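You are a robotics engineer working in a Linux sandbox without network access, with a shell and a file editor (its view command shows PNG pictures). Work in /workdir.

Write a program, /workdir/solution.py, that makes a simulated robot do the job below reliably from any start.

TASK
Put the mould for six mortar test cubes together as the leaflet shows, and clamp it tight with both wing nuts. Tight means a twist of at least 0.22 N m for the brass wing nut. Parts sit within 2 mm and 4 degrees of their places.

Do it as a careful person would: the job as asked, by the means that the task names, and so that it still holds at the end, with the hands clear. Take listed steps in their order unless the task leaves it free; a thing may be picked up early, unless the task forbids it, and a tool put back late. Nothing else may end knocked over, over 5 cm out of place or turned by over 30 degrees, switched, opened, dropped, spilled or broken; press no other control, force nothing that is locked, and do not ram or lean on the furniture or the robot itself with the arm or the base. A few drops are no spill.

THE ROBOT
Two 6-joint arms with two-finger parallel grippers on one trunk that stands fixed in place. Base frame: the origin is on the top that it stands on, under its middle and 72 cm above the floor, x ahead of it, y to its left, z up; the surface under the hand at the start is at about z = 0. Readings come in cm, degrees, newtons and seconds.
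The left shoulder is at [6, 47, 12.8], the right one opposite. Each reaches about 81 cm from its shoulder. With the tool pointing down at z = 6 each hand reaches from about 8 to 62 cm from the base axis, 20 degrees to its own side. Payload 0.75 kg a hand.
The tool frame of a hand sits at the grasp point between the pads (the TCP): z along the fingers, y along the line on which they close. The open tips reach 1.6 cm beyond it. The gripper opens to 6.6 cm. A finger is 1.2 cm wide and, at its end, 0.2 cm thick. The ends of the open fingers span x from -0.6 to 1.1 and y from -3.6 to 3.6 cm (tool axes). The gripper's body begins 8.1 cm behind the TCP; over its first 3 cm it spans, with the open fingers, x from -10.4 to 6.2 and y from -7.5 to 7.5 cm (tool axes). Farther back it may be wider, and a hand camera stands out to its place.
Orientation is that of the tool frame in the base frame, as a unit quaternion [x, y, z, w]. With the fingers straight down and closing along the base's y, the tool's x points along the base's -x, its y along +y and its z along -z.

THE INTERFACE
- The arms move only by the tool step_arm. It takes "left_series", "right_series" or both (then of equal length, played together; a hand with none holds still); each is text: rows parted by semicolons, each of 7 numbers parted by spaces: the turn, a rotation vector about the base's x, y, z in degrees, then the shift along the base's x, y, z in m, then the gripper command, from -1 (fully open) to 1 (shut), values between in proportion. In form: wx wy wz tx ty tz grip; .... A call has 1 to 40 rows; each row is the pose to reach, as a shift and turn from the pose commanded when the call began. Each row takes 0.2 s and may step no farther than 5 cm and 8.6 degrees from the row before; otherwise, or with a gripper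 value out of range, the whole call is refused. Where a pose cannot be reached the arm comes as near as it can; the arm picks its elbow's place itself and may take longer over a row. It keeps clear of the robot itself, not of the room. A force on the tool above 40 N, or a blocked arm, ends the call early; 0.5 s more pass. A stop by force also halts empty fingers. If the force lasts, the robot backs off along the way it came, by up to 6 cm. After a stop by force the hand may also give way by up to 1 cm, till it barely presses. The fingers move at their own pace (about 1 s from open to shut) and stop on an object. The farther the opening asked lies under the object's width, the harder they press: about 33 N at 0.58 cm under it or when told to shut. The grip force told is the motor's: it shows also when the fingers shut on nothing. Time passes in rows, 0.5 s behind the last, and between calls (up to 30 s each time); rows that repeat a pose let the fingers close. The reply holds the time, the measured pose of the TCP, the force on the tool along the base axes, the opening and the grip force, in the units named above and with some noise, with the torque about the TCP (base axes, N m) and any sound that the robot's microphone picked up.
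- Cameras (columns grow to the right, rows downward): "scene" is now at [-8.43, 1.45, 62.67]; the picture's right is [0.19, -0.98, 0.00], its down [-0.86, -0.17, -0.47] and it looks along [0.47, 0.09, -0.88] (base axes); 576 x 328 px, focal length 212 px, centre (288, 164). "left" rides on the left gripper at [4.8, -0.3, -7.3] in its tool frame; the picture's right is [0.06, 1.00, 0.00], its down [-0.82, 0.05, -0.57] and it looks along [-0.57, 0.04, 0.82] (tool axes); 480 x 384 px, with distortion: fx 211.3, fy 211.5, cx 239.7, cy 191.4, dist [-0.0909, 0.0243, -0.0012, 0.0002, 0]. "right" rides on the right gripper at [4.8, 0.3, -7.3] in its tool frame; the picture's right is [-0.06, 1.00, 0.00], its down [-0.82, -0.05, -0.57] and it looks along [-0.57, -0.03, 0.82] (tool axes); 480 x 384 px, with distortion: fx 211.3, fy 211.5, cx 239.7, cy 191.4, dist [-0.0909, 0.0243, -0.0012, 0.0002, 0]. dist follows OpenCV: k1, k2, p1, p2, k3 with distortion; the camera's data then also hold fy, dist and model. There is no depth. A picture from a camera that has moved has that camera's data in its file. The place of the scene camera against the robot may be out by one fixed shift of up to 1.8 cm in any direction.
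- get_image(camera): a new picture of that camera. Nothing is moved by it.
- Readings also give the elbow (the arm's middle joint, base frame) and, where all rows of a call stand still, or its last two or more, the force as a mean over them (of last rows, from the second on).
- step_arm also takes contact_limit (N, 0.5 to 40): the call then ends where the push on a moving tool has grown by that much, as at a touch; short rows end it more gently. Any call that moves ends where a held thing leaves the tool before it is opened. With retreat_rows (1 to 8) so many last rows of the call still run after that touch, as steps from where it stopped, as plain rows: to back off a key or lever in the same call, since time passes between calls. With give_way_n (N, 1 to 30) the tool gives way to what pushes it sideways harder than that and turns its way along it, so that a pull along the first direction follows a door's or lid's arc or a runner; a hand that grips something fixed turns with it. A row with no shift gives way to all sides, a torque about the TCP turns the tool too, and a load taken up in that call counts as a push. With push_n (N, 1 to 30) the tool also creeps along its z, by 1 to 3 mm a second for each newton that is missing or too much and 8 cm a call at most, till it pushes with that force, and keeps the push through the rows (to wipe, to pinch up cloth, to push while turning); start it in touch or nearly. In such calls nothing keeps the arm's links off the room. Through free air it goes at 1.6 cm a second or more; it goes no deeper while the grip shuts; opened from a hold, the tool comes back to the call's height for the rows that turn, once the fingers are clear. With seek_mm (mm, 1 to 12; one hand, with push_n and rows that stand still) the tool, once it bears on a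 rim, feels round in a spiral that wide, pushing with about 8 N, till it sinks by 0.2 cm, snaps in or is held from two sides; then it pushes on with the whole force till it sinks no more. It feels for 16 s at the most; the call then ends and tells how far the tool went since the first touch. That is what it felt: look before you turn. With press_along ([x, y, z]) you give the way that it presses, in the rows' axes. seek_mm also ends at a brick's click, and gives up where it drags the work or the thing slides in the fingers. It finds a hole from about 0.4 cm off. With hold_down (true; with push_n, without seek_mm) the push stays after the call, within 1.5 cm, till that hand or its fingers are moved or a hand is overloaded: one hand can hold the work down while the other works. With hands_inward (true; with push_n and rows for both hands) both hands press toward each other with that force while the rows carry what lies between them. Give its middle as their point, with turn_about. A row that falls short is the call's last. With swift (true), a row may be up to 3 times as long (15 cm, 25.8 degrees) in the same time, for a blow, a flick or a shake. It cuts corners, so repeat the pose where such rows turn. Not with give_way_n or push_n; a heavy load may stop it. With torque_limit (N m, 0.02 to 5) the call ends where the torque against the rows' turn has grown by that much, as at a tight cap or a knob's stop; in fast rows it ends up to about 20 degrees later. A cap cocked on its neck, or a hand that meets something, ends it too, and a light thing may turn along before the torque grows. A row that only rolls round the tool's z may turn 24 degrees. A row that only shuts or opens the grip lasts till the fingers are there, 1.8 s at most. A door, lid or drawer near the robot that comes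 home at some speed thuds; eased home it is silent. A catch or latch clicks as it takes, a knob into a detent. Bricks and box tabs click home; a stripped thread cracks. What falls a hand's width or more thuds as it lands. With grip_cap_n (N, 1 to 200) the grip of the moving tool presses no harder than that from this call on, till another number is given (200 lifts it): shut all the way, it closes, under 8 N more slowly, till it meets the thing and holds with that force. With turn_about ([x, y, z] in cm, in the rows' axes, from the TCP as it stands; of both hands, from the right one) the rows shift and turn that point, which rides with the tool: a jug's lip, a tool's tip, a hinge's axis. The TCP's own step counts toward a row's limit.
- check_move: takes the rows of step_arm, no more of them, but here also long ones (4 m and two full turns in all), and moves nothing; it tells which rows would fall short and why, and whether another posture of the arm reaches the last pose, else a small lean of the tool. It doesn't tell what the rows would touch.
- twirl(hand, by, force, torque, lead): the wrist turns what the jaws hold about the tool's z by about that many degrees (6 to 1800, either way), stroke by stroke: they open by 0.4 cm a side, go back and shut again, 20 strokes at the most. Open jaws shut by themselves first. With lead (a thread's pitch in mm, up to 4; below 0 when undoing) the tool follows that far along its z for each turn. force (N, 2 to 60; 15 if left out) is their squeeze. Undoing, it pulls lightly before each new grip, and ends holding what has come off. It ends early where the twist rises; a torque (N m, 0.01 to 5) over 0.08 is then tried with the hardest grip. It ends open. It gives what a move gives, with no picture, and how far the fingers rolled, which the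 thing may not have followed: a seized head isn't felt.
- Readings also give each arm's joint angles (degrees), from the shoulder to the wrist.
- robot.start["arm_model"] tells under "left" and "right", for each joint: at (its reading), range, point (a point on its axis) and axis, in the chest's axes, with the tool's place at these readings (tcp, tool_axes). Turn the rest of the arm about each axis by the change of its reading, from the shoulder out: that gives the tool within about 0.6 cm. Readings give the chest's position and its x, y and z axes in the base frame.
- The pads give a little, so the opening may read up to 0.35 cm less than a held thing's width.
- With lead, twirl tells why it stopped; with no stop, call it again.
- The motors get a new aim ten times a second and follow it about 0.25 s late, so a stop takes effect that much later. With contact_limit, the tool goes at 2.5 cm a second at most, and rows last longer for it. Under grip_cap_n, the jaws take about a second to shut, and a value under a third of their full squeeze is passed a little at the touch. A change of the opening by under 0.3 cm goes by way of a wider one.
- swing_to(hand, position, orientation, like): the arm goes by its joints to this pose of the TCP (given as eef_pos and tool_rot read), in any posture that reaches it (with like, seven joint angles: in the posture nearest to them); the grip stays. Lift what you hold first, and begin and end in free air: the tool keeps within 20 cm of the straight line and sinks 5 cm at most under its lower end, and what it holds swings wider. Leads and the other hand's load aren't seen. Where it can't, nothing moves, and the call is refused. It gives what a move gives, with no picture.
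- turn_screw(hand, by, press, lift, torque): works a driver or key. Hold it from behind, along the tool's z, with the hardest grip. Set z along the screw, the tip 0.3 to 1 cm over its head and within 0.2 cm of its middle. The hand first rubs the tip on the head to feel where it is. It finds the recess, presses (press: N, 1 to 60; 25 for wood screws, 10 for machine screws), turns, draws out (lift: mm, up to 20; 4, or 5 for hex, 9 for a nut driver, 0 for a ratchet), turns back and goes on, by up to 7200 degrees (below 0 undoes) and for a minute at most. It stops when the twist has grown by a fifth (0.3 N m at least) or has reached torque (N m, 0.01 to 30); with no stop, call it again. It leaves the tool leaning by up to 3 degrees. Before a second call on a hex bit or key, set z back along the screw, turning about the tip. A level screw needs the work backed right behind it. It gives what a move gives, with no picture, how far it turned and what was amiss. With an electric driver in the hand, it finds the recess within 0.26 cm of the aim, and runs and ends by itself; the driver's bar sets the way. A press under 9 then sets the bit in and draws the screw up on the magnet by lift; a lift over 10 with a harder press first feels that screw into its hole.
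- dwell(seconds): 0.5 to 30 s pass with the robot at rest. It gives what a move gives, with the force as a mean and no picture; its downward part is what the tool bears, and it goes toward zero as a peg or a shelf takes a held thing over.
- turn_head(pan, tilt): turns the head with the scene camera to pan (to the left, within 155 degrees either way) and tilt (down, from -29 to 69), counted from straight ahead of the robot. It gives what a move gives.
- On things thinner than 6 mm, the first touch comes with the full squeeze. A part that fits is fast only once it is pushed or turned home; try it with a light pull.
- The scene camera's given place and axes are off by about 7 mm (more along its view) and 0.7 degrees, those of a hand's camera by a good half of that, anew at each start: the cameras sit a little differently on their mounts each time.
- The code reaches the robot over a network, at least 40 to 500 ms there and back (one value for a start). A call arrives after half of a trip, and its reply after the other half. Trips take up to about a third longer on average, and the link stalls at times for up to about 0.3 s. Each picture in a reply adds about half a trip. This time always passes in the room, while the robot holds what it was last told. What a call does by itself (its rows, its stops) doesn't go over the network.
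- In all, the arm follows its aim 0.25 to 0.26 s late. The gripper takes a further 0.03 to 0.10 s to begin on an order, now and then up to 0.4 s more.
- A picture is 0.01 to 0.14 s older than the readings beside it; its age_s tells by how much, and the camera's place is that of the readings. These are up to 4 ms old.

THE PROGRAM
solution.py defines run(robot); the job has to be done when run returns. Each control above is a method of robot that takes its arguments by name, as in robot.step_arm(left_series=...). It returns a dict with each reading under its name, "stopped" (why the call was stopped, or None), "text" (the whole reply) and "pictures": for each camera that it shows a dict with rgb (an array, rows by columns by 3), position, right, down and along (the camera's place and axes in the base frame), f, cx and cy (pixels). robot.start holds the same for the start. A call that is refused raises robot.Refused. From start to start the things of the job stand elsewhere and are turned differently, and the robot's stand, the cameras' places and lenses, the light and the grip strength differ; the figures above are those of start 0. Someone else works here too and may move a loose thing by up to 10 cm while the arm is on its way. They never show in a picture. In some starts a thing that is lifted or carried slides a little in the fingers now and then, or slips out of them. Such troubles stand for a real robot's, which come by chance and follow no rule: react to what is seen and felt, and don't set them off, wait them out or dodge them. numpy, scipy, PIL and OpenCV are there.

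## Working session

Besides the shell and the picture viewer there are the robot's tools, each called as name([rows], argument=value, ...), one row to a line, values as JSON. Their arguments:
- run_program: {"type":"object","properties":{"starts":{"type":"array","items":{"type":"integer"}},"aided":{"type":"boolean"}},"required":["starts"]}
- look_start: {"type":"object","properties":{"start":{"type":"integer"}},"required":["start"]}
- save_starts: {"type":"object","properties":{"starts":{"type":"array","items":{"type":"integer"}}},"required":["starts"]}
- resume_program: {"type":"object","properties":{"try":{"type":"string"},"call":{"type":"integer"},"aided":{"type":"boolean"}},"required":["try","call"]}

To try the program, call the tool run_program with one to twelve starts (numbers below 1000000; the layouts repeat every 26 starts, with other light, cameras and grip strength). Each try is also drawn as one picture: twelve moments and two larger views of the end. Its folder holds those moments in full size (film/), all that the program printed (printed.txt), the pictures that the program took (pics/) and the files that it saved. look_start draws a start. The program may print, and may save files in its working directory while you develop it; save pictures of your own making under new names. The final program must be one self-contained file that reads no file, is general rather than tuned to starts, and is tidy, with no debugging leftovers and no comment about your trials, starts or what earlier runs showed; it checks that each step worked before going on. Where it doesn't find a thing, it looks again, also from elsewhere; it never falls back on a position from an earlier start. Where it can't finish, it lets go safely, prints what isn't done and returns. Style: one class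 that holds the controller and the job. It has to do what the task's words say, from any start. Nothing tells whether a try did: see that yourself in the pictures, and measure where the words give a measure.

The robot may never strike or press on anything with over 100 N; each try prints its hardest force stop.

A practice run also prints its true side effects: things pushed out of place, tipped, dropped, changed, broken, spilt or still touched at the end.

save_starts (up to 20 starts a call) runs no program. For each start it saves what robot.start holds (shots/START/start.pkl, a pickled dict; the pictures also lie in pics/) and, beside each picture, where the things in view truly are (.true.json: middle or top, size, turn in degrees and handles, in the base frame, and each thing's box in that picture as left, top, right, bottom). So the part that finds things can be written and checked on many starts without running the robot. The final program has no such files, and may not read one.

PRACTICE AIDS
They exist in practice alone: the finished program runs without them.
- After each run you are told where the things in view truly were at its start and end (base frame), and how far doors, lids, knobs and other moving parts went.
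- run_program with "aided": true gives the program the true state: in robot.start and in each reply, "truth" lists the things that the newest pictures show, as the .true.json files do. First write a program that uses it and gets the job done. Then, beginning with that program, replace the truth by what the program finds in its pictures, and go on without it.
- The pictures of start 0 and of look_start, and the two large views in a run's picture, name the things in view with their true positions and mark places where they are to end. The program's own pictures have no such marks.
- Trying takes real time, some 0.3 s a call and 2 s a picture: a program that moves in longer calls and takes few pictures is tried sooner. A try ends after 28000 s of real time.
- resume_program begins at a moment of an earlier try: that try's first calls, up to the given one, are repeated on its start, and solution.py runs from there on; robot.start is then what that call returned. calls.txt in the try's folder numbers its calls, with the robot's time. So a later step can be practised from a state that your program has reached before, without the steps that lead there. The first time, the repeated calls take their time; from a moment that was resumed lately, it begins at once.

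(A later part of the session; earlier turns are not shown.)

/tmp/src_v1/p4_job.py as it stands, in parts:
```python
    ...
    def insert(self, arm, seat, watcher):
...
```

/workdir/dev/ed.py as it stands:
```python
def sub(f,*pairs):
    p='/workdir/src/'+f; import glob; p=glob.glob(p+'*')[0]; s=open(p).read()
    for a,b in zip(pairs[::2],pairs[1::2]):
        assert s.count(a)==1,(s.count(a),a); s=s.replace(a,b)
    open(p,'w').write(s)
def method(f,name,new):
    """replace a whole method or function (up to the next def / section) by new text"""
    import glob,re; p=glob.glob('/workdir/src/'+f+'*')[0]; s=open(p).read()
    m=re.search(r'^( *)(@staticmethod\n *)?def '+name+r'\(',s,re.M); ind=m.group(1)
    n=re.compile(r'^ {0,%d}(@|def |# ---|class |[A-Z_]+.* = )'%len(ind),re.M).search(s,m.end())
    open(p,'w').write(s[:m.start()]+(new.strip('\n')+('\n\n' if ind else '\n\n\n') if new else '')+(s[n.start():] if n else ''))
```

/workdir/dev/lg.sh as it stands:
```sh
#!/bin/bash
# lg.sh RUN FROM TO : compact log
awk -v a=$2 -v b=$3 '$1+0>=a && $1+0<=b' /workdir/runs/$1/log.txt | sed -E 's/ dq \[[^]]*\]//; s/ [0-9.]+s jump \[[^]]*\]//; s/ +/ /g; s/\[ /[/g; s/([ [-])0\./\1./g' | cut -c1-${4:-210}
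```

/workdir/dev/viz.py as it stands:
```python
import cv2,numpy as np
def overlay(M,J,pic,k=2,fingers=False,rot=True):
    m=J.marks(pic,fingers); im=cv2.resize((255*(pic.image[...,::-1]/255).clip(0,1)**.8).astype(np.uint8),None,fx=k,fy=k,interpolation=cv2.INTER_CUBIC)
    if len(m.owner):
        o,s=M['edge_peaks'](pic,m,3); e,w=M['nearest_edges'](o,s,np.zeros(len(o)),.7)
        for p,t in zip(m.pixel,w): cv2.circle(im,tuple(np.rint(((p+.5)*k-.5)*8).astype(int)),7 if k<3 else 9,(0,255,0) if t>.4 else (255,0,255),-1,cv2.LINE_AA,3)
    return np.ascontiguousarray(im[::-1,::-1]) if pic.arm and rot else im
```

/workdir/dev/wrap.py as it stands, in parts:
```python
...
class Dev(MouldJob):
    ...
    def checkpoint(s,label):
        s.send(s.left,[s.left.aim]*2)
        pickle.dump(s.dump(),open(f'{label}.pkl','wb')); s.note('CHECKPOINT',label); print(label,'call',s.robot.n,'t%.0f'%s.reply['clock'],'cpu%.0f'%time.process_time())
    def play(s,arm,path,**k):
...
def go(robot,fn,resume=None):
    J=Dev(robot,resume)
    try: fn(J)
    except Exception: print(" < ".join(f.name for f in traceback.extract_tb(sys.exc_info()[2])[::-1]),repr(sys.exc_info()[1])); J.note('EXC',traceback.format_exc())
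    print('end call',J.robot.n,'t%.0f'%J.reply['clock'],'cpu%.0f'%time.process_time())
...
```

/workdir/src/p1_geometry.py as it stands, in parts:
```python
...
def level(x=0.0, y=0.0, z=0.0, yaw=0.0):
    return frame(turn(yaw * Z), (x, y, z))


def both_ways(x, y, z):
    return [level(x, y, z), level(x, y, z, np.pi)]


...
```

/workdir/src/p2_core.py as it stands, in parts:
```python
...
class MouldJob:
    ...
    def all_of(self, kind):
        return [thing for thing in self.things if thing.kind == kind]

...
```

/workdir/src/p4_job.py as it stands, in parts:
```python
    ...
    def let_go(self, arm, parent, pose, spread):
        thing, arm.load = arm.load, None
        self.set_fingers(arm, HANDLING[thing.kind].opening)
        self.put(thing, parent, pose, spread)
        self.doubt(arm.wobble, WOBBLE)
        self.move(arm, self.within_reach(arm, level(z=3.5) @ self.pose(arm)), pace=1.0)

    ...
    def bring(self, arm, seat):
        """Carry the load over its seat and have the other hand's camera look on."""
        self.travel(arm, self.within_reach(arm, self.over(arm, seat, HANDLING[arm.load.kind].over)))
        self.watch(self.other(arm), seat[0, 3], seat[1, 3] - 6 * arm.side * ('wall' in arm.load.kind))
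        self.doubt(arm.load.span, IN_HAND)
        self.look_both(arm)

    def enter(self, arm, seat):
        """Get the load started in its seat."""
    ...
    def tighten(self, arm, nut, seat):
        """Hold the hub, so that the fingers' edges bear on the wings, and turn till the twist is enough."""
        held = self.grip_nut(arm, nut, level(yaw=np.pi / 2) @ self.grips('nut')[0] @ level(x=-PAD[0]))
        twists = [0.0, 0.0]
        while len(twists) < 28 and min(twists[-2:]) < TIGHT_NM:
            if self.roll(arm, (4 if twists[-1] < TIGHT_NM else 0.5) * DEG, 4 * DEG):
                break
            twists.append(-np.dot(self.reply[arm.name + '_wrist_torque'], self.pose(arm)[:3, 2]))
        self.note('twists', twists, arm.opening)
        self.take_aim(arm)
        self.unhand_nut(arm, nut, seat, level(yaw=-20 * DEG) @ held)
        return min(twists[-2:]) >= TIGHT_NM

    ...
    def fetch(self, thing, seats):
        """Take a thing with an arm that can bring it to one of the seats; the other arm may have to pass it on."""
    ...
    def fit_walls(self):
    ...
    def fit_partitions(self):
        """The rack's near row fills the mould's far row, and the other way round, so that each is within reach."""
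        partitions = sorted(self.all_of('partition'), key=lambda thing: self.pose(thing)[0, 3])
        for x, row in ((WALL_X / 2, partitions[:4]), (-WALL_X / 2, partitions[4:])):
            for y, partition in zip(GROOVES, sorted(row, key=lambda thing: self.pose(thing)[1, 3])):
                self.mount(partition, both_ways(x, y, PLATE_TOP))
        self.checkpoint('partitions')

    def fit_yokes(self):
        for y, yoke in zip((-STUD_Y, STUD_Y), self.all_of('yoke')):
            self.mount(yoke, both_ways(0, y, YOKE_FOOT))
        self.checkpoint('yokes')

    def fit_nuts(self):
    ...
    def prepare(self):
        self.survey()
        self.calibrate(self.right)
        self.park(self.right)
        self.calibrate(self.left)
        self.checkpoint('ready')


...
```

resume_program(try="016_start11", call=483, aided=true)

```text
start 11: the program ran to its end; ended at 1371 s after 281 calls; force stops 0; side effects: none; picture: runs/020_start11/film.png
truly, at the start (base frame, cm): mould base middle [29.1, 11.7, 4.1], turned -88.0 degrees; outer mould wall middle [27.5, 39.5, 2.5], turned -96.0 degrees; outer mould wall middle [32.7, 39.4, 2.5], turned -92.0 degrees; middle mould wall middle [50.6, 34.8, 2.5], turned -96.0 degrees; mould partition middle [24.2, -8.7, 2.9], turned -90.0 degrees; mould partition middle [24.2, -12.9, 2.9], turned -90.0 degrees; mould partition middle [24.2, -17.1, 2.9], turned -90.0 degrees; mould partition middle [24.2, -21.3, 2.9], turned -90.0 degrees; mould partition middle [32.8, -8.7, 2.9], turned -90.0 degrees; mould partition middle [32.8, -12.9, 2.9], turned -90.0 degrees; mould partition middle [32.8, -17.1, 2.9], turned -90.0 degrees; mould partition middle [32.8, -21.3, 2.9], turned -90.0 degrees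; mould yoke middle [23.4, -28.0, 0.9], turned -85.0 degrees; mould yoke middle [27.2, -37.0, 0.9], turned -94.0 degrees; brass wing nut middle [17.8, 28.1, 1.2], turned -91.0 degrees; brass wing nut middle [20.4, 33.9, 1.2], turned -108.0 degrees
truly, at the end (base frame, cm): mould base middle [29.1, 11.7, 4.1], turned -88.0 degrees; outer mould wall middle [35.3, 12.0, 3.5], turned 92.0 degrees; outer mould wall middle [22.9, 11.5, 3.5], turned -88.0 degrees; middle mould wall middle [29.1, 11.8, 3.5], turned -88.0 degrees; mould partition middle [31.8, 20.2, 3.5], turned -88.0 degrees; mould partition middle [32.1, 14.6, 3.5], turned -88.0 degrees; mould partition middle [32.3, 9.0, 3.5], turned -88.0 degrees; mould partition middle [32.5, 3.4, 3.5], turned -88.0 degrees; mould partition middle [25.7, 20.0, 3.5], turned -87.0 degrees; mould partition middle [25.9, 14.4, 3.5], turned -88.0 degrees; mould partition middle [26.3, 10.1, 6.3], turned -176.0 degrees; mould partition middle [26.3, 3.2, 3.5], turned -88.0 degrees; mould yoke middle [28.7, 22.6, 6.1], turned 92.0 degrees; mould yoke middle [29.4, 0.9, 6.1], turned -88.0 degrees; brass wing nut middle [29.4, 0.9, 8.1], turned 142.0 degrees; brass wing nut middle [28.7, 22.5, 8.1], turned 138.0 degrees
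nut-11 call 627 t1088 cpu26
nut11 call 762 t1364 cpu50
end call 764 t1371 cpu50
```

```bash
cd /workdir; dev/lg.sh 020_start11 483 770 250 | grep -E 'nut \[|twists|lowered|BLOCK|plan|stopp' | sed -E 's/ t[0-9]+ nut \[[^ ]+ [^ ]+ ([^ ]+) [^ ]+ [^ ]+ ([^ ]+)\]/ \1 \2/' | tr '\n' ';'
```

```text
483 t814 plan -5.14 .00 left [29.77 .91 7.01] True;510 t861 lowered .40 [.01 -.04 .82 .51 -.22 .18];513 .78 -76.60 True;520 .72 103.35 True;526 .65 -76.65 True;532 .59 103.31 True;538 .52 -76.12 True;545 .48 103.23 True;552 .39 -77.11 True;561 .34 103.11 True;567 .28 -76.63 True;575 .23 102.46 True;584 .16 -76.53 True;592 .09 102.60 True;599 .02 -15.35 True;621 t1080 twists [.00 .00 .13 .11 .11 -.01 .02 .18 .29 .33 .29 .26 .32 .42 .42 .51 .52 .64 .63] 1.47;624 .09 -55.68 False;625 .07 -40.74 True;627 t1088 plan -9.00 .00 left [28.86 22.54 7.01] True;655 t1135 lowered .40 [.07 .02 .79 .86 .01 .19];658 .75 -60.49 True;666 .70 118.72 True;672 .63 -60.21 True;678 .57 119.20 True;684 .50 -60.96 True;690 .43 119.19 True;696 .39 -61.21 True;702 .31 119.37 True;708 .25 -61.06 True;714 .19 118.70 True;721 .13 -62.07 True;727 .06 119.41 True;735 .00 -22.18 True;756 t1357 twists [.00 .00 .16 .15 .00 .03 -.02 .15 .30 .36 .38 .49 .51 .54 .59 .67 .58 .64 .60] 1.52;759 .05 -60.36 False;760 .03 -44.15 True;
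```

```bash
cd /workdir; df -h . | tail -1; du -sh runs/016_start11 runs; cat > /tmp/e.py <<'EOF'
from ed import *
sub('p4',"level(yaw=-20 * DEG) @ held","level(yaw=-38 * DEG) @ held")
EOF
PYTHONPATH=dev python3 /tmp/e.py
cat > solution.py <<'EOF'
import sys; sys.path.insert(0,'/workdir/dev')
from wrap import *
def job(J):
    J.prepare(); J.fit_walls(); J.fit_partitions(); J.fit_yokes(); J.fit_nuts()
def run(robot): go(robot,job)
EOF
sed -i "s/; print(label,'call',s.robot.n,'t%.0f'%s.reply\['clock'\],'cpu%.0f'%time.process_time())//" dev/wrap.py
cat > /tmp/m.py <<'EOF'
J.prepare(); J.fit_walls(); J.fit_partitions(); J.fit_yokes()
for y,nut in zip((-STUD_Y,STUD_Y),J.all_of('nut')):
    p=J.fetch(nut,both_ways(0,y,NUT_FOOT)); J.bring(p.arm,p.seat); J.enter(p.arm,p.seat); J.let_go(p.arm,J.plate,p.seat,SEATED)
EOF
(python3 dev/mock.py 'range(0,26,2)' "$(cat /tmp/m.py)" > /tmp/mock_a.txt 2>&1 &
python3 dev/mock.py 'range(1,26,2)' "$(cat /tmp/m.py)" > /tmp/mock_b.txt 2>&1; wait); sort -n /tmp/mock_a.txt /tmp/mock_b.txt | cut -c1-420
```

```text
/dev/vda        252G  2.6G   79G   4% /
137M	runs/016_start11
951M	runs
0 | calls | 306 | pics | 216 | t1034 | l0 l0 l0 r0 r9 r24 l27 r0 r0 r21 l30 r0 r0>14,0 l0 l0>14,0 r0 l0
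1 | calls | 307 | pics | 216 | t1033 | l0 l0 l0 r0 r0 r0 r18 r0 r0 r0 r12 r0 r0>34,0 l0 l0>34,0 r0 l0 | reach left prepare/survey
2 | calls | 309 | pics | 216 | t1051 | l0 l0 l15 r0 r0 r12 r27 r0 r0 r12 r24 r0 r0>16,0 l0 l0>18,0 r0 l0
3 | calls | 310 | pics | 216 | t1052 | l0 l0 l0 r0 r0 r6 r21 r0 r0 r0 r12 r0 r0>12,-6 l0 l0>12,0 r0 l0 | reach left prepare/survey
4 | calls | 294 | pics | 208 | t1010 | l0 l0 l0 r6 r21 l30 l18 r3 r18 r33 l24 r0 r20>40,4 l0 l0 l0 | reach right prepare/survey
5 | calls | 308 | pics | 216 | t1051 | l0 l0 l10 r0 r0 r18 r30 r0 r0 r12 r27 r0 r0>14,0 l0 l0>16,0 r0 l0 | reach left prepare/survey
6 | calls | 292 | pics | 208 | t999 | l0 l0 l0 r3 r18 l30 l18 r0 r18 r30 l24 r0 r0>14,0 l0 l0 l0
7 | calls | 307 | pics | 216 | t1039 | l0 l0 l10 r0 r0 r12 r27 r0 r0 r12 r27 r0 r0>16,0 l0 l0>18,0 r0 l0
8 | calls | 311 | pics | 216 | t1057 | l0 l0 l0 r0 r3 r24 l27 r0 r3 r18 r33 r0 r0>12,0 l0 l0>12,0 r0 l0
9 | calls | 309 | pics | 216 | t1051 | l0 l0 l0 r0 r0 r3 r18 r0 r0 r0 r15 r0 r0>34,0 l0 l10>34,-2 r0 l0
10 | calls | 308 | pics | 216 | t1051 | l0 l0 l15 r0 r0 r15 r30 r0 r0 r9 r24 r0 r0>16,0 l0 l0>18,0 r0 l0 | reach left prepare/survey
11 | calls | 292 | pics | 208 | t1000 | l0 l0 l0 r12 r27 l30 l18 r3 r24 r33 l24 r0 r0>16,0 l0 l0 l0
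12 | calls | 296 | pics | 208 | t1006 | l0 l0 l0 r0 r0 r6 r18 r0 r0 r0 r18 r0 r0>12,-6 l0 r0 l0
13 | calls | 310 | pics | 216 | t1052 | l0 l0 l0 r0 r0 r6 r21 r0 r0 r6 r21 r0 r0>38,-2 l10 l0>36,0 r0 l0 | reach left prepare/survey
14 | calls | 308 | pics | 216 | t1045 | l0 l0 l5 r0 r0 r15 r27 r0 r0 r12 r27 r0 r0>16,0 l0 l0>16,0 r0 l0
15 | calls | 294 | pics | 208 | t1013 | l0 l0 l0 r18 l24 l12 l0 r12 r27 l21 l3 r0 r10>12,10 l0 l0 l0 | reach right prepare/survey
16 | calls | 308 | pics | 216 | t1039 | l0 l0 l0 r0 r3 r24 l27 r0 r0 r18 r33 r0 r10>36,2 l0 l0>36,0 r0 l0
17 | calls | 295 | pics | 208 | t1017 | l0 l0 l0 r6 r21 l30 l18 r3 r18 r33 l24 r0 r20>40,4 l0 l0 l0
18 | calls | 308 | pics | 216 | t1044 | l0 l0 l0 r0 r0 r9 r24 r0 r0 r6 r21 r0 r0>38,-2 l10 l0>12,2 r0 l0
19 | calls | 309 | pics | 216 | t1044 | l0 l0 l0 r0 r0 r12 l27 r0 r0 r3 r24 r0 r0>36,-2 l10 l0>36,0 r0 l0
20 | calls | 310 | pics | 216 | t1049 | l0 l0 l0 r0 r0 r6 r21 r0 r0 r0 r12 r0 r0>12,0 l0 l0>12,0 r0 l0
21 | calls | 308 | pics | 216 | t1043 | l0 l0 l10 r0 r0 r9 r24 r0 r0 r0 r21 r0 r0>12,-6 l0 l0>18,0 r0 l0 | reach left prepare/survey
22 | calls | 309 | pics | 216 | t1047 | l0 l0 l10 r0 r0 r12 r27 r0 r0 r12 r24 r0 r0>16,0 l0 l5>18,0 r0 l0 | reach left prepare/survey
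23 | calls | 295 | pics | 208 | t1001 | l0 l0 l10 r0 r0 r6 r27 r0 r0 r6 r21 r0 r0>12,-6 l0 r0 l0 | reach left prepare/survey
24 | calls | 290 | pics | 208 | t989 | l0 l0 l0 r6 r21 l30 l18 r0 r18 r30 l24 r0 r0>12,0 l0 l0 l0 | reach right prepare/survey
25 | calls | 308 | pics | 216 | t1045 | l0 l0 l0 r0 r0 r12 r24 r0 r0 r0 r15 r0 r0>12,0 l0 l0>14,0 r0 l0 | reach left prepare/survey
```

run_program(starts=[1,2,3,6,7,9,10,12,13,15,16,17], aided=true)

```text
start 1: the program ran to its end; ended at 16 s after 7 calls; force stops 0; side effects: none; picture: runs/021_start1/film.png
truly, at the start (base frame, cm): mould base middle [20.7, -1.4, 4.1], turned -90.0 degrees; outer mould wall middle [24.0, 27.5, 2.5], turned -90.0 degrees; outer mould wall middle [39.0, 18.4, 2.5], turned -97.0 degrees; middle mould wall middle [27.9, 32.7, 2.5], turned -89.0 degrees; mould partition middle [19.2, -18.7, 2.9], turned -90.0 degrees; mould partition middle [19.2, -22.9, 2.9], turned -90.0 degrees; mould partition middle [19.2, -27.1, 2.9], turned -90.0 degrees; mould partition middle [19.2, -31.3, 2.9], turned -90.0 degrees; mould partition middle [27.8, -18.7, 2.9], turned -90.0 degrees; mould partition middle [27.8, -22.9, 2.9], turned -90.0 degrees; mould partition middle [27.8, -27.1, 2.9], turned -90.0 degrees; mould partition middle [27.8, -31.3, 2.9], turned -90.0 degrees; mould yoke middle [21.1, -36.4, 0.9], turned -94.0 degrees; mould yoke middle [25.2, -47.5, 0.9], turned -101.0 degrees; brass wing nut middle [10.4, 20.7, 1.2], turned -127.0 degrees; brass wing nut middle [4.6, 19.2, 1.2], turned -126.0 degrees
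truly, at the end (base frame, cm): mould base middle [20.7, -1.4, 4.1], turned -90.0 degrees; outer mould wall middle [24.0, 27.5, 2.5], turned -90.0 degrees; outer mould wall middle [39.0, 18.4, 2.5], turned -97.0 degrees; middle mould wall middle [27.9, 32.7, 2.5], turned -89.0 degrees; mould partition middle [19.2, -18.7, 2.9], turned -90.0 degrees; mould partition middle [19.2, -22.9, 2.9], turned -90.0 degrees; mould partition middle [19.2, -27.1, 2.9], turned -90.0 degrees; mould partition middle [19.2, -31.3, 2.9], turned -90.0 degrees; mould partition middle [27.8, -18.7, 2.9], turned -90.0 degrees; mould partition middle [27.8, -22.9, 2.9], turned -90.0 degrees; mould partition middle [27.8, -27.1, 2.9], turned -90.0 degrees; mould partition middle [27.8, -31.3, 2.9], turned -90.0 degrees; mould yoke middle [21.1, -36.4, 0.9], turned -94.0 degrees; mould yoke middle [25.2, -47.5, 0.9], turned -101.0 degrees; brass wing nut middle [10.4, 20.7, 1.2], turned -127.0 degrees; brass wing nut middle [4.6, 19.2, 1.2], turned -126.0 degrees
calibrate < prepare < job < go RuntimeError('the right camera does not see the base')
end call 7 t15 cpu4

start 2: the program ran to its end; ended at 1540 s after 836 calls; force stops 0; side effects: none; picture: runs/021_start2/film.png
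truly, at the start (base frame, cm): mould base middle [31.6, -0.7, 4.1], turned -97.0 degrees; outer mould wall middle [27.0, 31.5, 2.5], turned -92.0 degrees; outer mould wall middle [42.4, 29.1, 2.5], turned -83.0 degrees; middle mould wall middle [33.1, 30.8, 2.5], turned -86.0 degrees; mould partition middle [24.2, -18.7, 2.9], turned -90.0 degrees; mould partition middle [24.2, -22.9, 2.9], turned -90.0 degrees; mould partition middle [24.2, -27.1, 2.9], turned -90.0 degrees; mould partition middle [24.2, -31.3, 2.9], turned -90.0 degrees; mould partition middle [32.8, -18.7, 2.9], turned -90.0 degrees; mould partition middle [32.8, -22.9, 2.9], turned -90.0 degrees; mould partition middle [32.8, -27.1, 2.9], turned -90.0 degrees; mould partition middle [32.8, -31.3, 2.9], turned -90.0 degrees; mould yoke middle [39.1, -37.5, 0.9], turned -89.0 degrees; mould yoke middle [35.5, -46.6, 0.9], turned -102.0 degrees; brass wing nut middle [13.6, 15.9, 1.2], turned -112.0 degrees; brass wing nut middle [19.0, 18.8, 1.2], turned -76.0 degrees
truly, at the end (base frame, cm): mould base middle [31.6, -0.7, 4.1], turned -97.0 degrees; outer mould wall middle [25.5, 0.1, 3.5], turned -97.0 degrees; outer mould wall middle [37.7, -1.5, 3.5], turned 83.0 degrees; middle mould wall middle [31.6, -0.7, 3.5], turned -97.0 degrees; mould partition middle [35.7, 7.3, 3.5], turned -97.0 degrees; mould partition middle [35.0, 1.7, 3.5], turned -98.0 degrees; mould partition middle [34.3, -3.9, 3.5], turned -98.0 degrees; mould partition middle [33.6, -9.4, 3.5], turned -98.0 degrees; mould partition middle [29.6, 8.0, 3.5], turned -97.0 degrees; mould partition middle [28.9, 2.5, 3.5], turned -98.0 degrees; mould partition middle [28.2, -3.1, 3.5], turned -97.0 degrees; mould partition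 middle [27.5, -8.6, 3.5], turned -97.0 degrees; mould yoke middle [32.9, 10.1, 6.1], turned 83.0 degrees; mould yoke middle [30.2, -11.4, 6.1], turned -97.0 degrees; brass wing nut middle [32.9, 10.0, 8.1], turned 134.0 degrees; brass wing nut middle [30.2, -11.4, 8.1], turned 132.0 degrees
end call 836 t1540 cpu171

start 3: the program ran to its end; ended at 790 s after 396 calls; force stops 0; side effects: none; picture: runs/021_start3/film.png
truly, at the start (base frame, cm): mould base middle [26.0, -0.3, 4.1], turned -81.0 degrees; outer mould wall middle [21.9, 30.3, 2.5], turned -92.0 degrees; outer mould wall middle [37.4, 28.4, 2.5], turned -88.0 degrees; middle mould wall middle [31.0, 33.8, 2.5], turned -107.0 degrees; mould partition middle [19.2, -18.7, 2.9], turned -90.0 degrees; mould partition middle [19.2, -22.9, 2.9], turned -90.0 degrees; mould partition middle [19.2, -27.1, 2.9], turned -90.0 degrees; mould partition middle [19.2, -31.3, 2.9], turned -90.0 degrees; mould partition middle [27.8, -18.7, 2.9], turned -90.0 degrees; mould partition middle [27.8, -22.9, 2.9], turned -90.0 degrees; mould partition middle [27.8, -27.1, 2.9], turned -90.0 degrees; mould partition middle [27.8, -31.3, 2.9], turned -90.0 degrees; mould yoke middle [20.7, -38.1, 0.9], turned -94.0 degrees; mould yoke middle [37.5, -44.0, 0.9], turned -80.0 degrees; brass wing nut middle [10.4, 8.6, 1.2], turned -56.0 degrees; brass wing nut middle [6.7, 20.5, 1.2], turned -82.0 degrees
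truly, at the end (base frame, cm): mould base middle [26.0, -0.3, 4.1], turned -81.0 degrees; outer mould wall middle [19.9, -1.3, 3.5], turned -81.0 degrees; outer mould wall middle [32.2, 0.7, 3.5], turned 99.0 degrees; middle mould wall middle [26.0, -0.3, 3.5], turned -81.0 degrees; mould partition middle [27.8, 8.5, 3.5], turned -81.0 degrees; mould partition middle [28.7, 2.9, 3.5], turned -81.0 degrees; mould partition middle [29.6, -2.6, 3.5], turned -81.0 degrees; mould partition middle [30.5, -8.1, 3.5], turned -81.0 degrees; mould partition middle [21.6, 7.4, 3.5], turned -81.0 degrees; mould partition middle [22.5, 1.9, 3.5], turned -81.0 degrees; mould partition middle [23.4, -3.6, 3.5], turned -81.0 degrees; mould partition middle [24.3, -9.1, 3.5], turned -81.0 degrees; mould yoke middle [27.5, -35.3, 0.9], turned -98.0 degrees; mould yoke middle [37.5, -44.0, 0.9], turned -80.0 degrees; brass wing nut middle [10.4, 8.6, 1.2], turned -56.0 degrees; brass wing nut middle [6.7, 20.5, 1.2], turned -82.0 degrees
fetch < mount < fit_yokes < job < go RuntimeError('no grasp')
end call 396 t790 cpu88

start 6: the program ran to its end; ended at 1441 s after 735 calls; force stops 0; side effects: none; picture: runs/021_start6/film.png
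truly, at the start (base frame, cm): mould base middle [27.8, 9.2, 4.1], turned -89.0 degrees; outer mould wall middle [29.5, 42.0, 2.5], turned -94.0 degrees; outer mould wall middle [45.8, 38.1, 2.5], turned -95.0 degrees; middle mould wall middle [37.5, 36.9, 2.5], turned -86.0 degrees; mould partition middle [24.2, -8.7, 2.9], turned -90.0 degrees; mould partition middle [24.2, -12.9, 2.9], turned -90.0 degrees; mould partition middle [24.2, -17.1, 2.9], turned -90.0 degrees; mould partition middle [24.2, -21.3, 2.9], turned -90.0 degrees; mould partition middle [32.8, -8.7, 2.9], turned -90.0 degrees; mould partition middle [32.8, -12.9, 2.9], turned -90.0 degrees; mould partition middle [32.8, -17.1, 2.9], turned -90.0 degrees; mould partition middle [32.8, -21.3, 2.9], turned -90.0 degrees; mould yoke middle [36.7, -27.5, 0.9], turned -94.0 degrees; mould yoke middle [41.6, -33.9, 0.9], turned -98.0 degrees; brass wing nut middle [23.9, 30.5, 1.2], turned -84.0 degrees; brass wing nut middle [11.8, 26.0, 1.2], turned -95.0 degrees
truly, at the end (base frame, cm): mould base middle [27.8, 9.2, 4.1], turned -89.0 degrees; outer mould wall middle [34.0, 9.3, 3.5], turned 91.0 degrees; outer mould wall middle [21.6, 9.2, 3.5], turned -89.0 degrees; middle mould wall middle [27.8, 9.3, 3.5], turned -89.0 degrees; mould partition middle [30.7, 17.7, 3.5], turned -89.0 degrees; mould partition middle [30.8, 12.1, 3.5], turned -89.0 degrees; mould partition middle [30.9, 6.5, 3.5], turned -89.0 degrees; mould partition middle [31.0, 0.9, 3.5], turned -89.0 degrees; mould partition middle [24.7, 17.6, 3.5], turned -89.0 degrees; mould partition middle [24.6, 12.0, 3.5], turned -89.0 degrees; mould partition middle [24.7, 6.4, 3.5], turned -89.0 degrees; mould partition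 middle [24.9, 0.8, 3.5], turned -89.0 degrees; mould yoke middle [27.7, 20.1, 6.1], turned 91.0 degrees; mould yoke middle [27.9, -1.5, 6.1], turned -89.0 degrees; brass wing nut middle [27.9, -1.6, 8.1], turned 139.0 degrees; brass wing nut middle [27.7, 20.0, 8.1], turned 141.0 degrees
end call 735 t1440 cpu153

start 7: the program ran to its end; ended at 1672 s after 779 calls; force stops 0; side effects: none; picture: runs/021_start7/film.png
truly, at the start (base frame, cm): mould base middle [31.4, -0.3, 4.1], turned -96.0 degrees; outer mould wall middle [28.9, 30.4, 2.5], turned -87.0 degrees; outer mould wall middle [41.6, 29.7, 2.5], turned -86.0 degrees; middle mould wall middle [49.3, 27.7, 2.5], turned -78.0 degrees; mould partition middle [24.2, -18.7, 2.9], turned -90.0 degrees; mould partition middle [24.2, -22.9, 2.9], turned -90.0 degrees; mould partition middle [24.2, -27.1, 2.9], turned -90.0 degrees; mould partition middle [24.2, -31.3, 2.9], turned -90.0 degrees; mould partition middle [32.8, -18.7, 2.9], turned -90.0 degrees; mould partition middle [32.8, -22.9, 2.9], turned -90.0 degrees; mould partition middle [32.8, -27.1, 2.9], turned -90.0 degrees; mould partition middle [32.8, -31.3, 2.9], turned -90.0 degrees; mould yoke middle [32.3, -38.1, 0.9], turned -91.0 degrees; mould yoke middle [37.9, -44.0, 0.9], turned -90.0 degrees; brass wing nut middle [18.4, 14.6, 1.2], turned -113.0 degrees; brass wing nut middle [14.7, 20.6, 1.2], turned -52.0 degrees
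truly, at the end (base frame, cm): mould base middle [31.4, -0.3, 4.1], turned -96.0 degrees; outer mould wall middle [25.2, 0.4, 3.5], turned -96.0 degrees; outer mould wall middle [37.6, -1.1, 3.5], turned 84.0 degrees; middle mould wall middle [31.4, -0.3, 3.5], turned -96.0 degrees; mould partition middle [35.4, 7.6, 3.5], turned -97.0 degrees; mould partition middle [34.8, 2.1, 3.5], turned -96.0 degrees; mould partition middle [34.2, -3.5, 3.5], turned -96.0 degrees; mould partition middle [33.5, -9.0, 3.5], turned -96.0 degrees; mould partition middle [29.2, 8.3, 3.5], turned -97.0 degrees; mould partition middle [28.6, 2.8, 3.5], turned -97.0 degrees; mould partition middle [28.0, -2.8, 3.5], turned -96.0 degrees; mould partition middle [27.4, -8.3, 3.5], turned -97.0 degrees; mould yoke middle [32.6, 10.4, 6.1], turned 83.0 degrees; mould yoke middle [30.2, -11.1, 6.1], turned -96.0 degrees; brass wing nut middle [32.6, 10.4, 8.1], turned 133.0 degrees; brass wing nut middle [30.2, -11.1, 8.1], turned 131.0 degrees
end call 779 t1672 cpu163

start 9: the program ran to its end; ended at 232 s after 131 calls; force stops 0; side effects: none; picture: runs/021_start9/film.png
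truly, at the start (base frame, cm): mould base middle [19.5, -0.4, 4.1], turned -97.0 degrees; outer mould wall middle [22.2, 33.1, 2.5], turned -90.0 degrees; outer mould wall middle [41.6, 23.2, 2.5], turned -114.0 degrees; middle mould wall middle [26.3, 32.3, 2.5], turned -95.0 degrees; mould partition middle [19.2, -18.7, 2.9], turned -90.0 degrees; mould partition middle [19.2, -22.9, 2.9], turned -90.0 degrees; mould partition middle [19.2, -27.1, 2.9], turned -90.0 degrees; mould partition middle [19.2, -31.3, 2.9], turned -90.0 degrees; mould partition middle [27.8, -18.7, 2.9], turned -90.0 degrees; mould partition middle [27.8, -22.9, 2.9], turned -90.0 degrees; mould partition middle [27.8, -27.1, 2.9], turned -90.0 degrees; mould partition middle [27.8, -31.3, 2.9], turned -90.0 degrees; mould yoke middle [29.3, -36.2, 0.9], turned -91.0 degrees; mould yoke middle [21.9, -47.6, 0.9], turned -75.0 degrees; brass wing nut middle [12.2, 17.9, 1.2], turned -73.0 degrees; brass wing nut middle [12.0, 27.5, 1.2], turned -121.0 degrees
truly, at the end (base frame, cm): mould base middle [19.5, -0.4, 4.1], turned -97.0 degrees; outer mould wall middle [13.4, 0.3, 3.5], turned -97.0 degrees; outer mould wall middle [25.7, -1.2, 3.5], turned 83.0 degrees; middle mould wall middle [19.5, -0.4, 3.5], turned -97.0 degrees; mould partition middle [19.2, -18.7, 2.9], turned -90.0 degrees; mould partition middle [19.2, -22.9, 2.9], turned -90.0 degrees; mould partition middle [19.2, -27.1, 2.9], turned -90.0 degrees; mould partition middle [19.2, -31.3, 2.9], turned -90.0 degrees; mould partition middle [27.8, -18.7, 2.9], turned -90.0 degrees; mould partition middle [27.8, -22.9, 2.9], turned -90.0 degrees; mould partition middle [27.8, -27.1, 2.9], turned -90.0 degrees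; mould partition middle [27.8, -31.3, 2.9], turned -90.0 degrees; mould yoke middle [29.3, -36.2, 0.9], turned -91.0 degrees; mould yoke middle [21.9, -47.6, 0.9], turned -75.0 degrees; brass wing nut middle [12.2, 17.9, 1.2], turned -73.0 degrees; brass wing nut middle [12.0, 27.5, 1.2], turned -121.0 degrees
fetch < mount < fit_partitions < job < go RuntimeError('no grasp')
end call 131 t231 cpu34

start 10: the program ran to its end; ended at 460 s after 273 calls; force stops 0; side effects: none; picture: runs/021_start10/film.png
truly, at the start (base frame, cm): mould base middle [30.9, -0.8, 4.1], turned -100.0 degrees; outer mould wall middle [27.4, 33.9, 2.5], turned -82.0 degrees; outer mould wall middle [33.8, 27.5, 2.5], turned -86.0 degrees; middle mould wall middle [46.0, 28.0, 2.5], turned -80.0 degrees; mould partition middle [24.2, -18.7, 2.9], turned -90.0 degrees; mould partition middle [24.2, -22.9, 2.9], turned -90.0 degrees; mould partition middle [24.2, -27.1, 2.9], turned -90.0 degrees; mould partition middle [24.2, -31.3, 2.9], turned -90.0 degrees; mould partition middle [32.8, -18.7, 2.9], turned -90.0 degrees; mould partition middle [32.8, -22.9, 2.9], turned -90.0 degrees; mould partition middle [32.8, -27.1, 2.9], turned -90.0 degrees; mould partition middle [32.8, -31.3, 2.9], turned -90.0 degrees; mould yoke middle [28.5, -37.4, 0.9], turned -100.0 degrees; mould yoke middle [29.6, -48.1, 0.9], turned -99.0 degrees; brass wing nut middle [16.0, 22.0, 1.2], turned -116.0 degrees; brass wing nut middle [16.1, 15.5, 1.2], turned -85.0 degrees
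truly, at the end (base frame, cm): mould base middle [30.9, -0.8, 4.1], turned -100.0 degrees; outer mould wall middle [36.9, -2.0, 3.5], turned 80.0 degrees; outer mould wall middle [24.8, 0.2, 3.5], turned -100.0 degrees; middle mould wall middle [30.8, -0.9, 3.5], turned -100.0 degrees; mould partition middle [35.3, 6.9, 3.5], turned -101.0 degrees; mould partition middle [34.4, 1.4, 3.5], turned -100.0 degrees; mould partition middle [33.4, -4.1, 3.5], turned -100.0 degrees; mould partition middle [32.4, -9.6, 3.5], turned -100.0 degrees; mould partition middle [32.8, -18.7, 2.9], turned -90.0 degrees; mould partition middle [32.8, -22.9, 2.9], turned -90.0 degrees; mould partition middle [32.8, -27.1, 2.9], turned -90.0 degrees; mould partition middle [32.8, -31.3, 2.9], turned -90.0 degrees; mould yoke middle [28.5, -37.4, 0.9], turned -100.0 degrees; mould yoke middle [29.6, -48.1, 0.9], turned -99.0 degrees; brass wing nut middle [16.0, 22.0, 1.2], turned -116.0 degrees; brass wing nut middle [16.1, 15.5, 1.2], turned -85.0 degrees
fetch < mount < fit_partitions < job < go RuntimeError('no grasp')
end call 273 t460 cpu65

start 12: the program ran to its end; ended at 631 s after 339 calls; force stops 0; side effects: none; picture: runs/021_start12/film.png
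truly, at the start (base frame, cm): mould base middle [25.2, -0.4, 4.1], turned -86.0 degrees; outer mould wall middle [12.9, 22.5, 2.5], turned -87.0 degrees; outer mould wall middle [26.8, 29.7, 2.5], turned -93.0 degrees; middle mould wall middle [35.8, 24.9, 2.5], turned -82.0 degrees; mould partition middle [19.2, -18.7, 2.9], turned -90.0 degrees; mould partition middle [19.2, -22.9, 2.9], turned -90.0 degrees; mould partition middle [19.2, -27.1, 2.9], turned -90.0 degrees; mould partition middle [19.2, -31.3, 2.9], turned -90.0 degrees; mould partition middle [27.8, -18.7, 2.9], turned -90.0 degrees; mould partition middle [27.8, -22.9, 2.9], turned -90.0 degrees; mould partition middle [27.8, -27.1, 2.9], turned -90.0 degrees; mould partition middle [27.8, -31.3, 2.9], turned -90.0 degrees; mould yoke middle [33.6, -37.3, 0.9], turned -85.0 degrees; mould yoke middle [31.7, -47.1, 0.9], turned -67.0 degrees; brass wing nut middle [9.1, 8.6, 1.2], turned -94.0 degrees; brass wing nut middle [20.9, 21.3, 1.2], turned -60.0 degrees
truly, at the end (base frame, cm): mould base middle [25.2, -0.4, 4.1], turned -86.0 degrees; outer mould wall middle [31.4, 0.0, 3.5], turned 94.0 degrees; outer mould wall middle [19.0, -0.8, 3.5], turned -86.0 degrees; middle mould wall middle [25.2, -0.4, 3.5], turned -86.0 degrees; mould partition middle [27.8, 8.2, 3.5], turned -86.0 degrees; mould partition middle [28.1, 2.6, 3.5], turned -86.0 degrees; mould partition middle [28.5, -3.0, 3.5], turned -86.0 degrees; mould partition middle [28.9, -8.6, 3.5], turned -86.0 degrees; mould partition middle [27.8, -18.7, 2.9], turned -90.0 degrees; mould partition middle [27.7, -22.9, 2.9], turned -90.0 degrees; mould partition middle [22.4, -3.4, 3.5], turned -86.0 degrees; mould partition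 middle [22.7, -9.0, 3.5], turned -86.0 degrees; mould yoke middle [33.6, -37.3, 0.9], turned -85.0 degrees; mould yoke middle [31.7, -47.1, 0.9], turned -67.0 degrees; brass wing nut middle [9.1, 8.6, 1.2], turned -94.0 degrees; brass wing nut middle [20.9, 21.3, 1.2], turned -60.0 degrees
fetch < mount < fit_partitions < job < go RuntimeError('no grasp')
end call 339 t631 cpu78

start 13: the program ran to its end; ended at 258 s after 130 calls; force stops 0; side effects: none; picture: runs/021_start13/film.png
truly, at the start (base frame, cm): mould base middle [22.6, 0.2, 4.1], turned -104.0 degrees; outer mould wall middle [22.3, 29.5, 2.5], turned -92.0 degrees; outer mould wall middle [39.1, 21.2, 2.5], turned -103.0 degrees; middle mould wall middle [29.7, 30.3, 2.5], turned -105.0 degrees; mould partition middle [19.2, -18.7, 2.9], turned -90.0 degrees; mould partition middle [19.2, -22.9, 2.9], turned -90.0 degrees; mould partition middle [19.2, -27.1, 2.9], turned -90.0 degrees; mould partition middle [19.2, -31.3, 2.9], turned -90.0 degrees; mould partition middle [27.8, -18.7, 2.9], turned -90.0 degrees; mould partition middle [27.8, -22.9, 2.9], turned -90.0 degrees; mould partition middle [27.8, -27.1, 2.9], turned -90.0 degrees; mould partition middle [27.8, -31.3, 2.9], turned -90.0 degrees; mould yoke middle [30.8, -37.6, 0.9], turned -97.0 degrees; mould yoke middle [26.4, -43.4, 0.9], turned -96.0 degrees; brass wing nut middle [11.2, 19.1, 1.2], turned -93.0 degrees; brass wing nut middle [5.9, 20.6, 1.2], turned -113.0 degrees
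truly, at the end (base frame, cm): mould base middle [22.6, 0.2, 4.1], turned -104.0 degrees; outer mould wall middle [16.6, 1.7, 3.5], turned -104.0 degrees; outer mould wall middle [28.6, -1.3, 3.5], turned 76.0 degrees; middle mould wall middle [22.6, 0.2, 3.5], turned -104.0 degrees; mould partition middle [19.2, -18.7, 2.9], turned -90.0 degrees; mould partition middle [19.2, -22.9, 2.9], turned -90.0 degrees; mould partition middle [19.2, -27.1, 2.9], turned -90.0 degrees; mould partition middle [19.2, -31.3, 2.9], turned -90.0 degrees; mould partition middle [27.8, -18.7, 2.9], turned -90.0 degrees; mould partition middle [27.8, -22.9, 2.9], turned -90.0 degrees; mould partition middle [27.8, -27.1, 2.9], turned -90.0 degrees; mould partition middle [27.8, -31.3, 2.9], turned -90.0 degrees; mould yoke middle [30.8, -37.6, 0.9], turned -97.0 degrees; mould yoke middle [26.4, -43.4, 0.9], turned -96.0 degrees; brass wing nut middle [11.2, 19.1, 1.2], turned -93.0 degrees; brass wing nut middle [5.9, 20.6, 1.2], turned -113.0 degrees
fetch < mount < fit_partitions < job < go RuntimeError('no grasp')
end call 130 t257 cpu34

start 15: the program ran to its end; ended at 799 s after 480 calls; force stops 0; side effects: none; picture: runs/021_start15/film.png
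truly, at the start (base frame, cm): mould base middle [26.0, 13.5, 4.1], turned -94.0 degrees; outer mould wall middle [25.3, 47.3, 2.5], turned -90.0 degrees; outer mould wall middle [40.6, 40.9, 2.5], turned -79.0 degrees; middle mould wall middle [32.0, 46.3, 2.5], turned -94.0 degrees; mould partition middle [19.2, -3.7, 2.9], turned -90.0 degrees; mould partition middle [19.2, -7.9, 2.9], turned -90.0 degrees; mould partition middle [19.2, -12.1, 2.9], turned -90.0 degrees; mould partition middle [19.2, -16.3, 2.9], turned -90.0 degrees; mould partition middle [27.8, -3.7, 2.9], turned -90.0 degrees; mould partition middle [27.8, -7.9, 2.9], turned -90.0 degrees; mould partition middle [27.8, -12.1, 2.9], turned -90.0 degrees; mould partition middle [27.8, -16.3, 2.9], turned -90.0 degrees; mould yoke middle [38.3, -23.6, 0.9], turned -93.0 degrees; mould yoke middle [17.5, -30.6, 0.9], turned -52.0 degrees; brass wing nut middle [13.2, 24.2, 1.2], turned -69.0 degrees; brass wing nut middle [3.7, 31.1, 1.2], turned -65.0 degrees
truly, at the end (base frame, cm): mould base middle [26.0, 13.5, 4.1], turned -94.0 degrees; outer mould wall middle [32.2, 13.1, 3.5], turned 86.0 degrees; outer mould wall middle [19.8, 13.9, 3.5], turned -94.0 degrees; middle mould wall middle [26.0, 13.5, 3.5], turned -94.0 degrees; mould partition middle [29.7, 21.7, 3.5], turned -94.0 degrees; mould partition middle [29.3, 16.1, 3.5], turned -94.0 degrees; mould partition middle [28.9, 10.5, 3.5], turned -94.0 degrees; mould partition middle [28.6, 4.9, 3.5], turned -94.0 degrees; mould partition middle [23.4, 22.2, 3.5], turned -94.0 degrees; mould partition middle [23.1, 16.5, 3.5], turned -94.0 degrees; mould partition middle [22.8, 11.0, 3.5], turned -94.0 degrees; mould partition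 middle [22.4, 5.3, 3.5], turned -94.0 degrees; mould yoke middle [26.7, 24.3, 6.1], turned 86.0 degrees; mould yoke middle [25.3, 2.8, 6.1], turned -94.0 degrees; brass wing nut middle [13.2, 24.2, 1.2], turned -69.0 degrees; brass wing nut middle [3.7, 31.1, 1.2], turned -65.0 degrees
fetch < fit_nuts < job < go RuntimeError('no grasp')
end call 480 t798 cpu106

start 16: the program ran to its end; ended at 81 s after 41 calls; force stops 0; side effects: none; picture: runs/021_start16/film.png
truly, at the start (base frame, cm): mould base middle [22.5, 6.0, 4.1], turned -87.0 degrees; outer mould wall middle [23.5, 38.5, 2.5], turned -98.0 degrees; outer mould wall middle [39.9, 24.9, 2.5], turned -92.0 degrees; middle mould wall middle [33.9, 34.0, 2.5], turned -104.0 degrees; mould partition middle [19.2, -13.7, 2.9], turned -90.0 degrees; mould partition middle [19.2, -17.9, 2.9], turned -90.0 degrees; mould partition middle [19.2, -22.1, 2.9], turned -90.0 degrees; mould partition middle [19.2, -26.3, 2.9], turned -90.0 degrees; mould partition middle [27.8, -13.7, 2.9], turned -90.0 degrees; mould partition middle [27.8, -17.9, 2.9], turned -90.0 degrees; mould partition middle [27.8, -22.1, 2.9], turned -90.0 degrees; mould partition middle [27.8, -26.3, 2.9], turned -90.0 degrees; mould yoke middle [21.9, -32.1, 0.9], turned -98.0 degrees; mould yoke middle [36.0, -39.1, 0.9], turned -90.0 degrees; brass wing nut middle [9.5, 25.4, 1.2], turned -113.0 degrees; brass wing nut middle [16.2, 25.9, 1.2], turned -121.0 degrees
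truly, at the end (base frame, cm): mould base middle [22.5, 6.0, 4.1], turned -87.0 degrees; outer mould wall middle [23.5, 38.5, 2.5], turned -98.0 degrees; outer mould wall middle [39.9, 24.9, 2.5], turned -92.0 degrees; middle mould wall middle [34.2, 26.9, 0.6], turned -92.0 degrees; mould partition middle [19.2, -13.7, 2.9], turned -90.0 degrees; mould partition middle [19.2, -17.9, 2.9], turned -90.0 degrees; mould partition middle [19.2, -22.1, 2.9], turned -90.0 degrees; mould partition middle [19.2, -26.3, 2.9], turned -90.0 degrees; mould partition middle [27.8, -13.7, 2.9], turned -90.0 degrees; mould partition middle [27.8, -17.9, 2.9], turned -90.0 degrees; mould partition middle [27.8, -22.1, 2.9], turned -90.0 degrees; mould partition middle [27.8, -26.3, 2.9], turned -90.0 degrees; mould yoke middle [21.9, -32.1, 0.9], turned -98.0 degrees; mould yoke middle [36.0, -39.1, 0.9], turned -90.0 degrees; brass wing nut middle [9.5, 25.4, 1.2], turned -113.0 degrees; brass wing nut middle [16.2, 25.9, 1.2], turned -121.0 degrees
travel < bring < mount < fit_walls < job < go RuntimeError('the left arm was stopped on its way: stopped in row 17 (left hand): the held thing left the tool; the commanded pose is now the measured one')
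end call 41 t81 cpu13

start 17: the program ran to its end; ended at 20 s after 9 calls; force stops 0; side effects: none; picture: runs/021_start17/film.png
truly, at the start (base frame, cm): mould base middle [25.3, 10.2, 4.1], turned -99.0 degrees; outer mould wall middle [28.9, 38.4, 2.5], turned -87.0 degrees; outer mould wall middle [45.6, 29.6, 2.5], turned -76.0 degrees; middle mould wall middle [37.8, 42.9, 2.5], turned -88.0 degrees; mould partition middle [24.2, -8.7, 2.9], turned -90.0 degrees; mould partition middle [24.2, -12.9, 2.9], turned -90.0 degrees; mould partition middle [24.2, -17.1, 2.9], turned -90.0 degrees; mould partition middle [24.2, -21.3, 2.9], turned -90.0 degrees; mould partition middle [32.8, -8.7, 2.9], turned -90.0 degrees; mould partition middle [32.8, -12.9, 2.9], turned -90.0 degrees; mould partition middle [32.8, -17.1, 2.9], turned -90.0 degrees; mould partition middle [32.8, -21.3, 2.9], turned -90.0 degrees; mould yoke middle [27.8, -27.7, 0.9], turned -92.0 degrees; mould yoke middle [33.4, -37.9, 0.9], turned -74.0 degrees; brass wing nut middle [14.5, 31.1, 1.2], turned -70.0 degrees; brass wing nut middle [8.6, 24.2, 1.2], turned -100.0 degrees
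truly, at the end (base frame, cm): mould base middle [25.3, 10.2, 4.1], turned -99.0 degrees; outer mould wall middle [28.9, 38.4, 2.5], turned -87.0 degrees; outer mould wall middle [45.6, 29.6, 2.5], turned -76.0 degrees; middle mould wall middle [37.8, 42.9, 2.5], turned -88.0 degrees; mould partition middle [24.2, -8.7, 2.9], turned -90.0 degrees; mould partition middle [24.2, -12.9, 2.9], turned -90.0 degrees; mould partition middle [24.2, -17.1, 2.9], turned -90.0 degrees; mould partition middle [24.2, -21.3, 2.9], turned -90.0 degrees; mould partition middle [32.8, -8.7, 2.9], turned -90.0 degrees; mould partition middle [32.8, -12.9, 2.9], turned -90.0 degrees; mould partition middle [32.8, -17.1, 2.9], turned -90.0 degrees; mould partition middle [32.8, -21.3, 2.9], turned -90.0 degrees; mould yoke middle [27.8, -27.7, 0.9], turned -92.0 degrees; mould yoke middle [33.4, -37.9, 0.9], turned -74.0 degrees; brass wing nut middle [14.5, 31.1, 1.2], turned -70.0 degrees; brass wing nut middle [8.6, 24.2, 1.2], turned -100.0 degrees
calibrate < prepare < job < go RuntimeError('the right camera does not see the base')
end call 9 t20 cpu7
```

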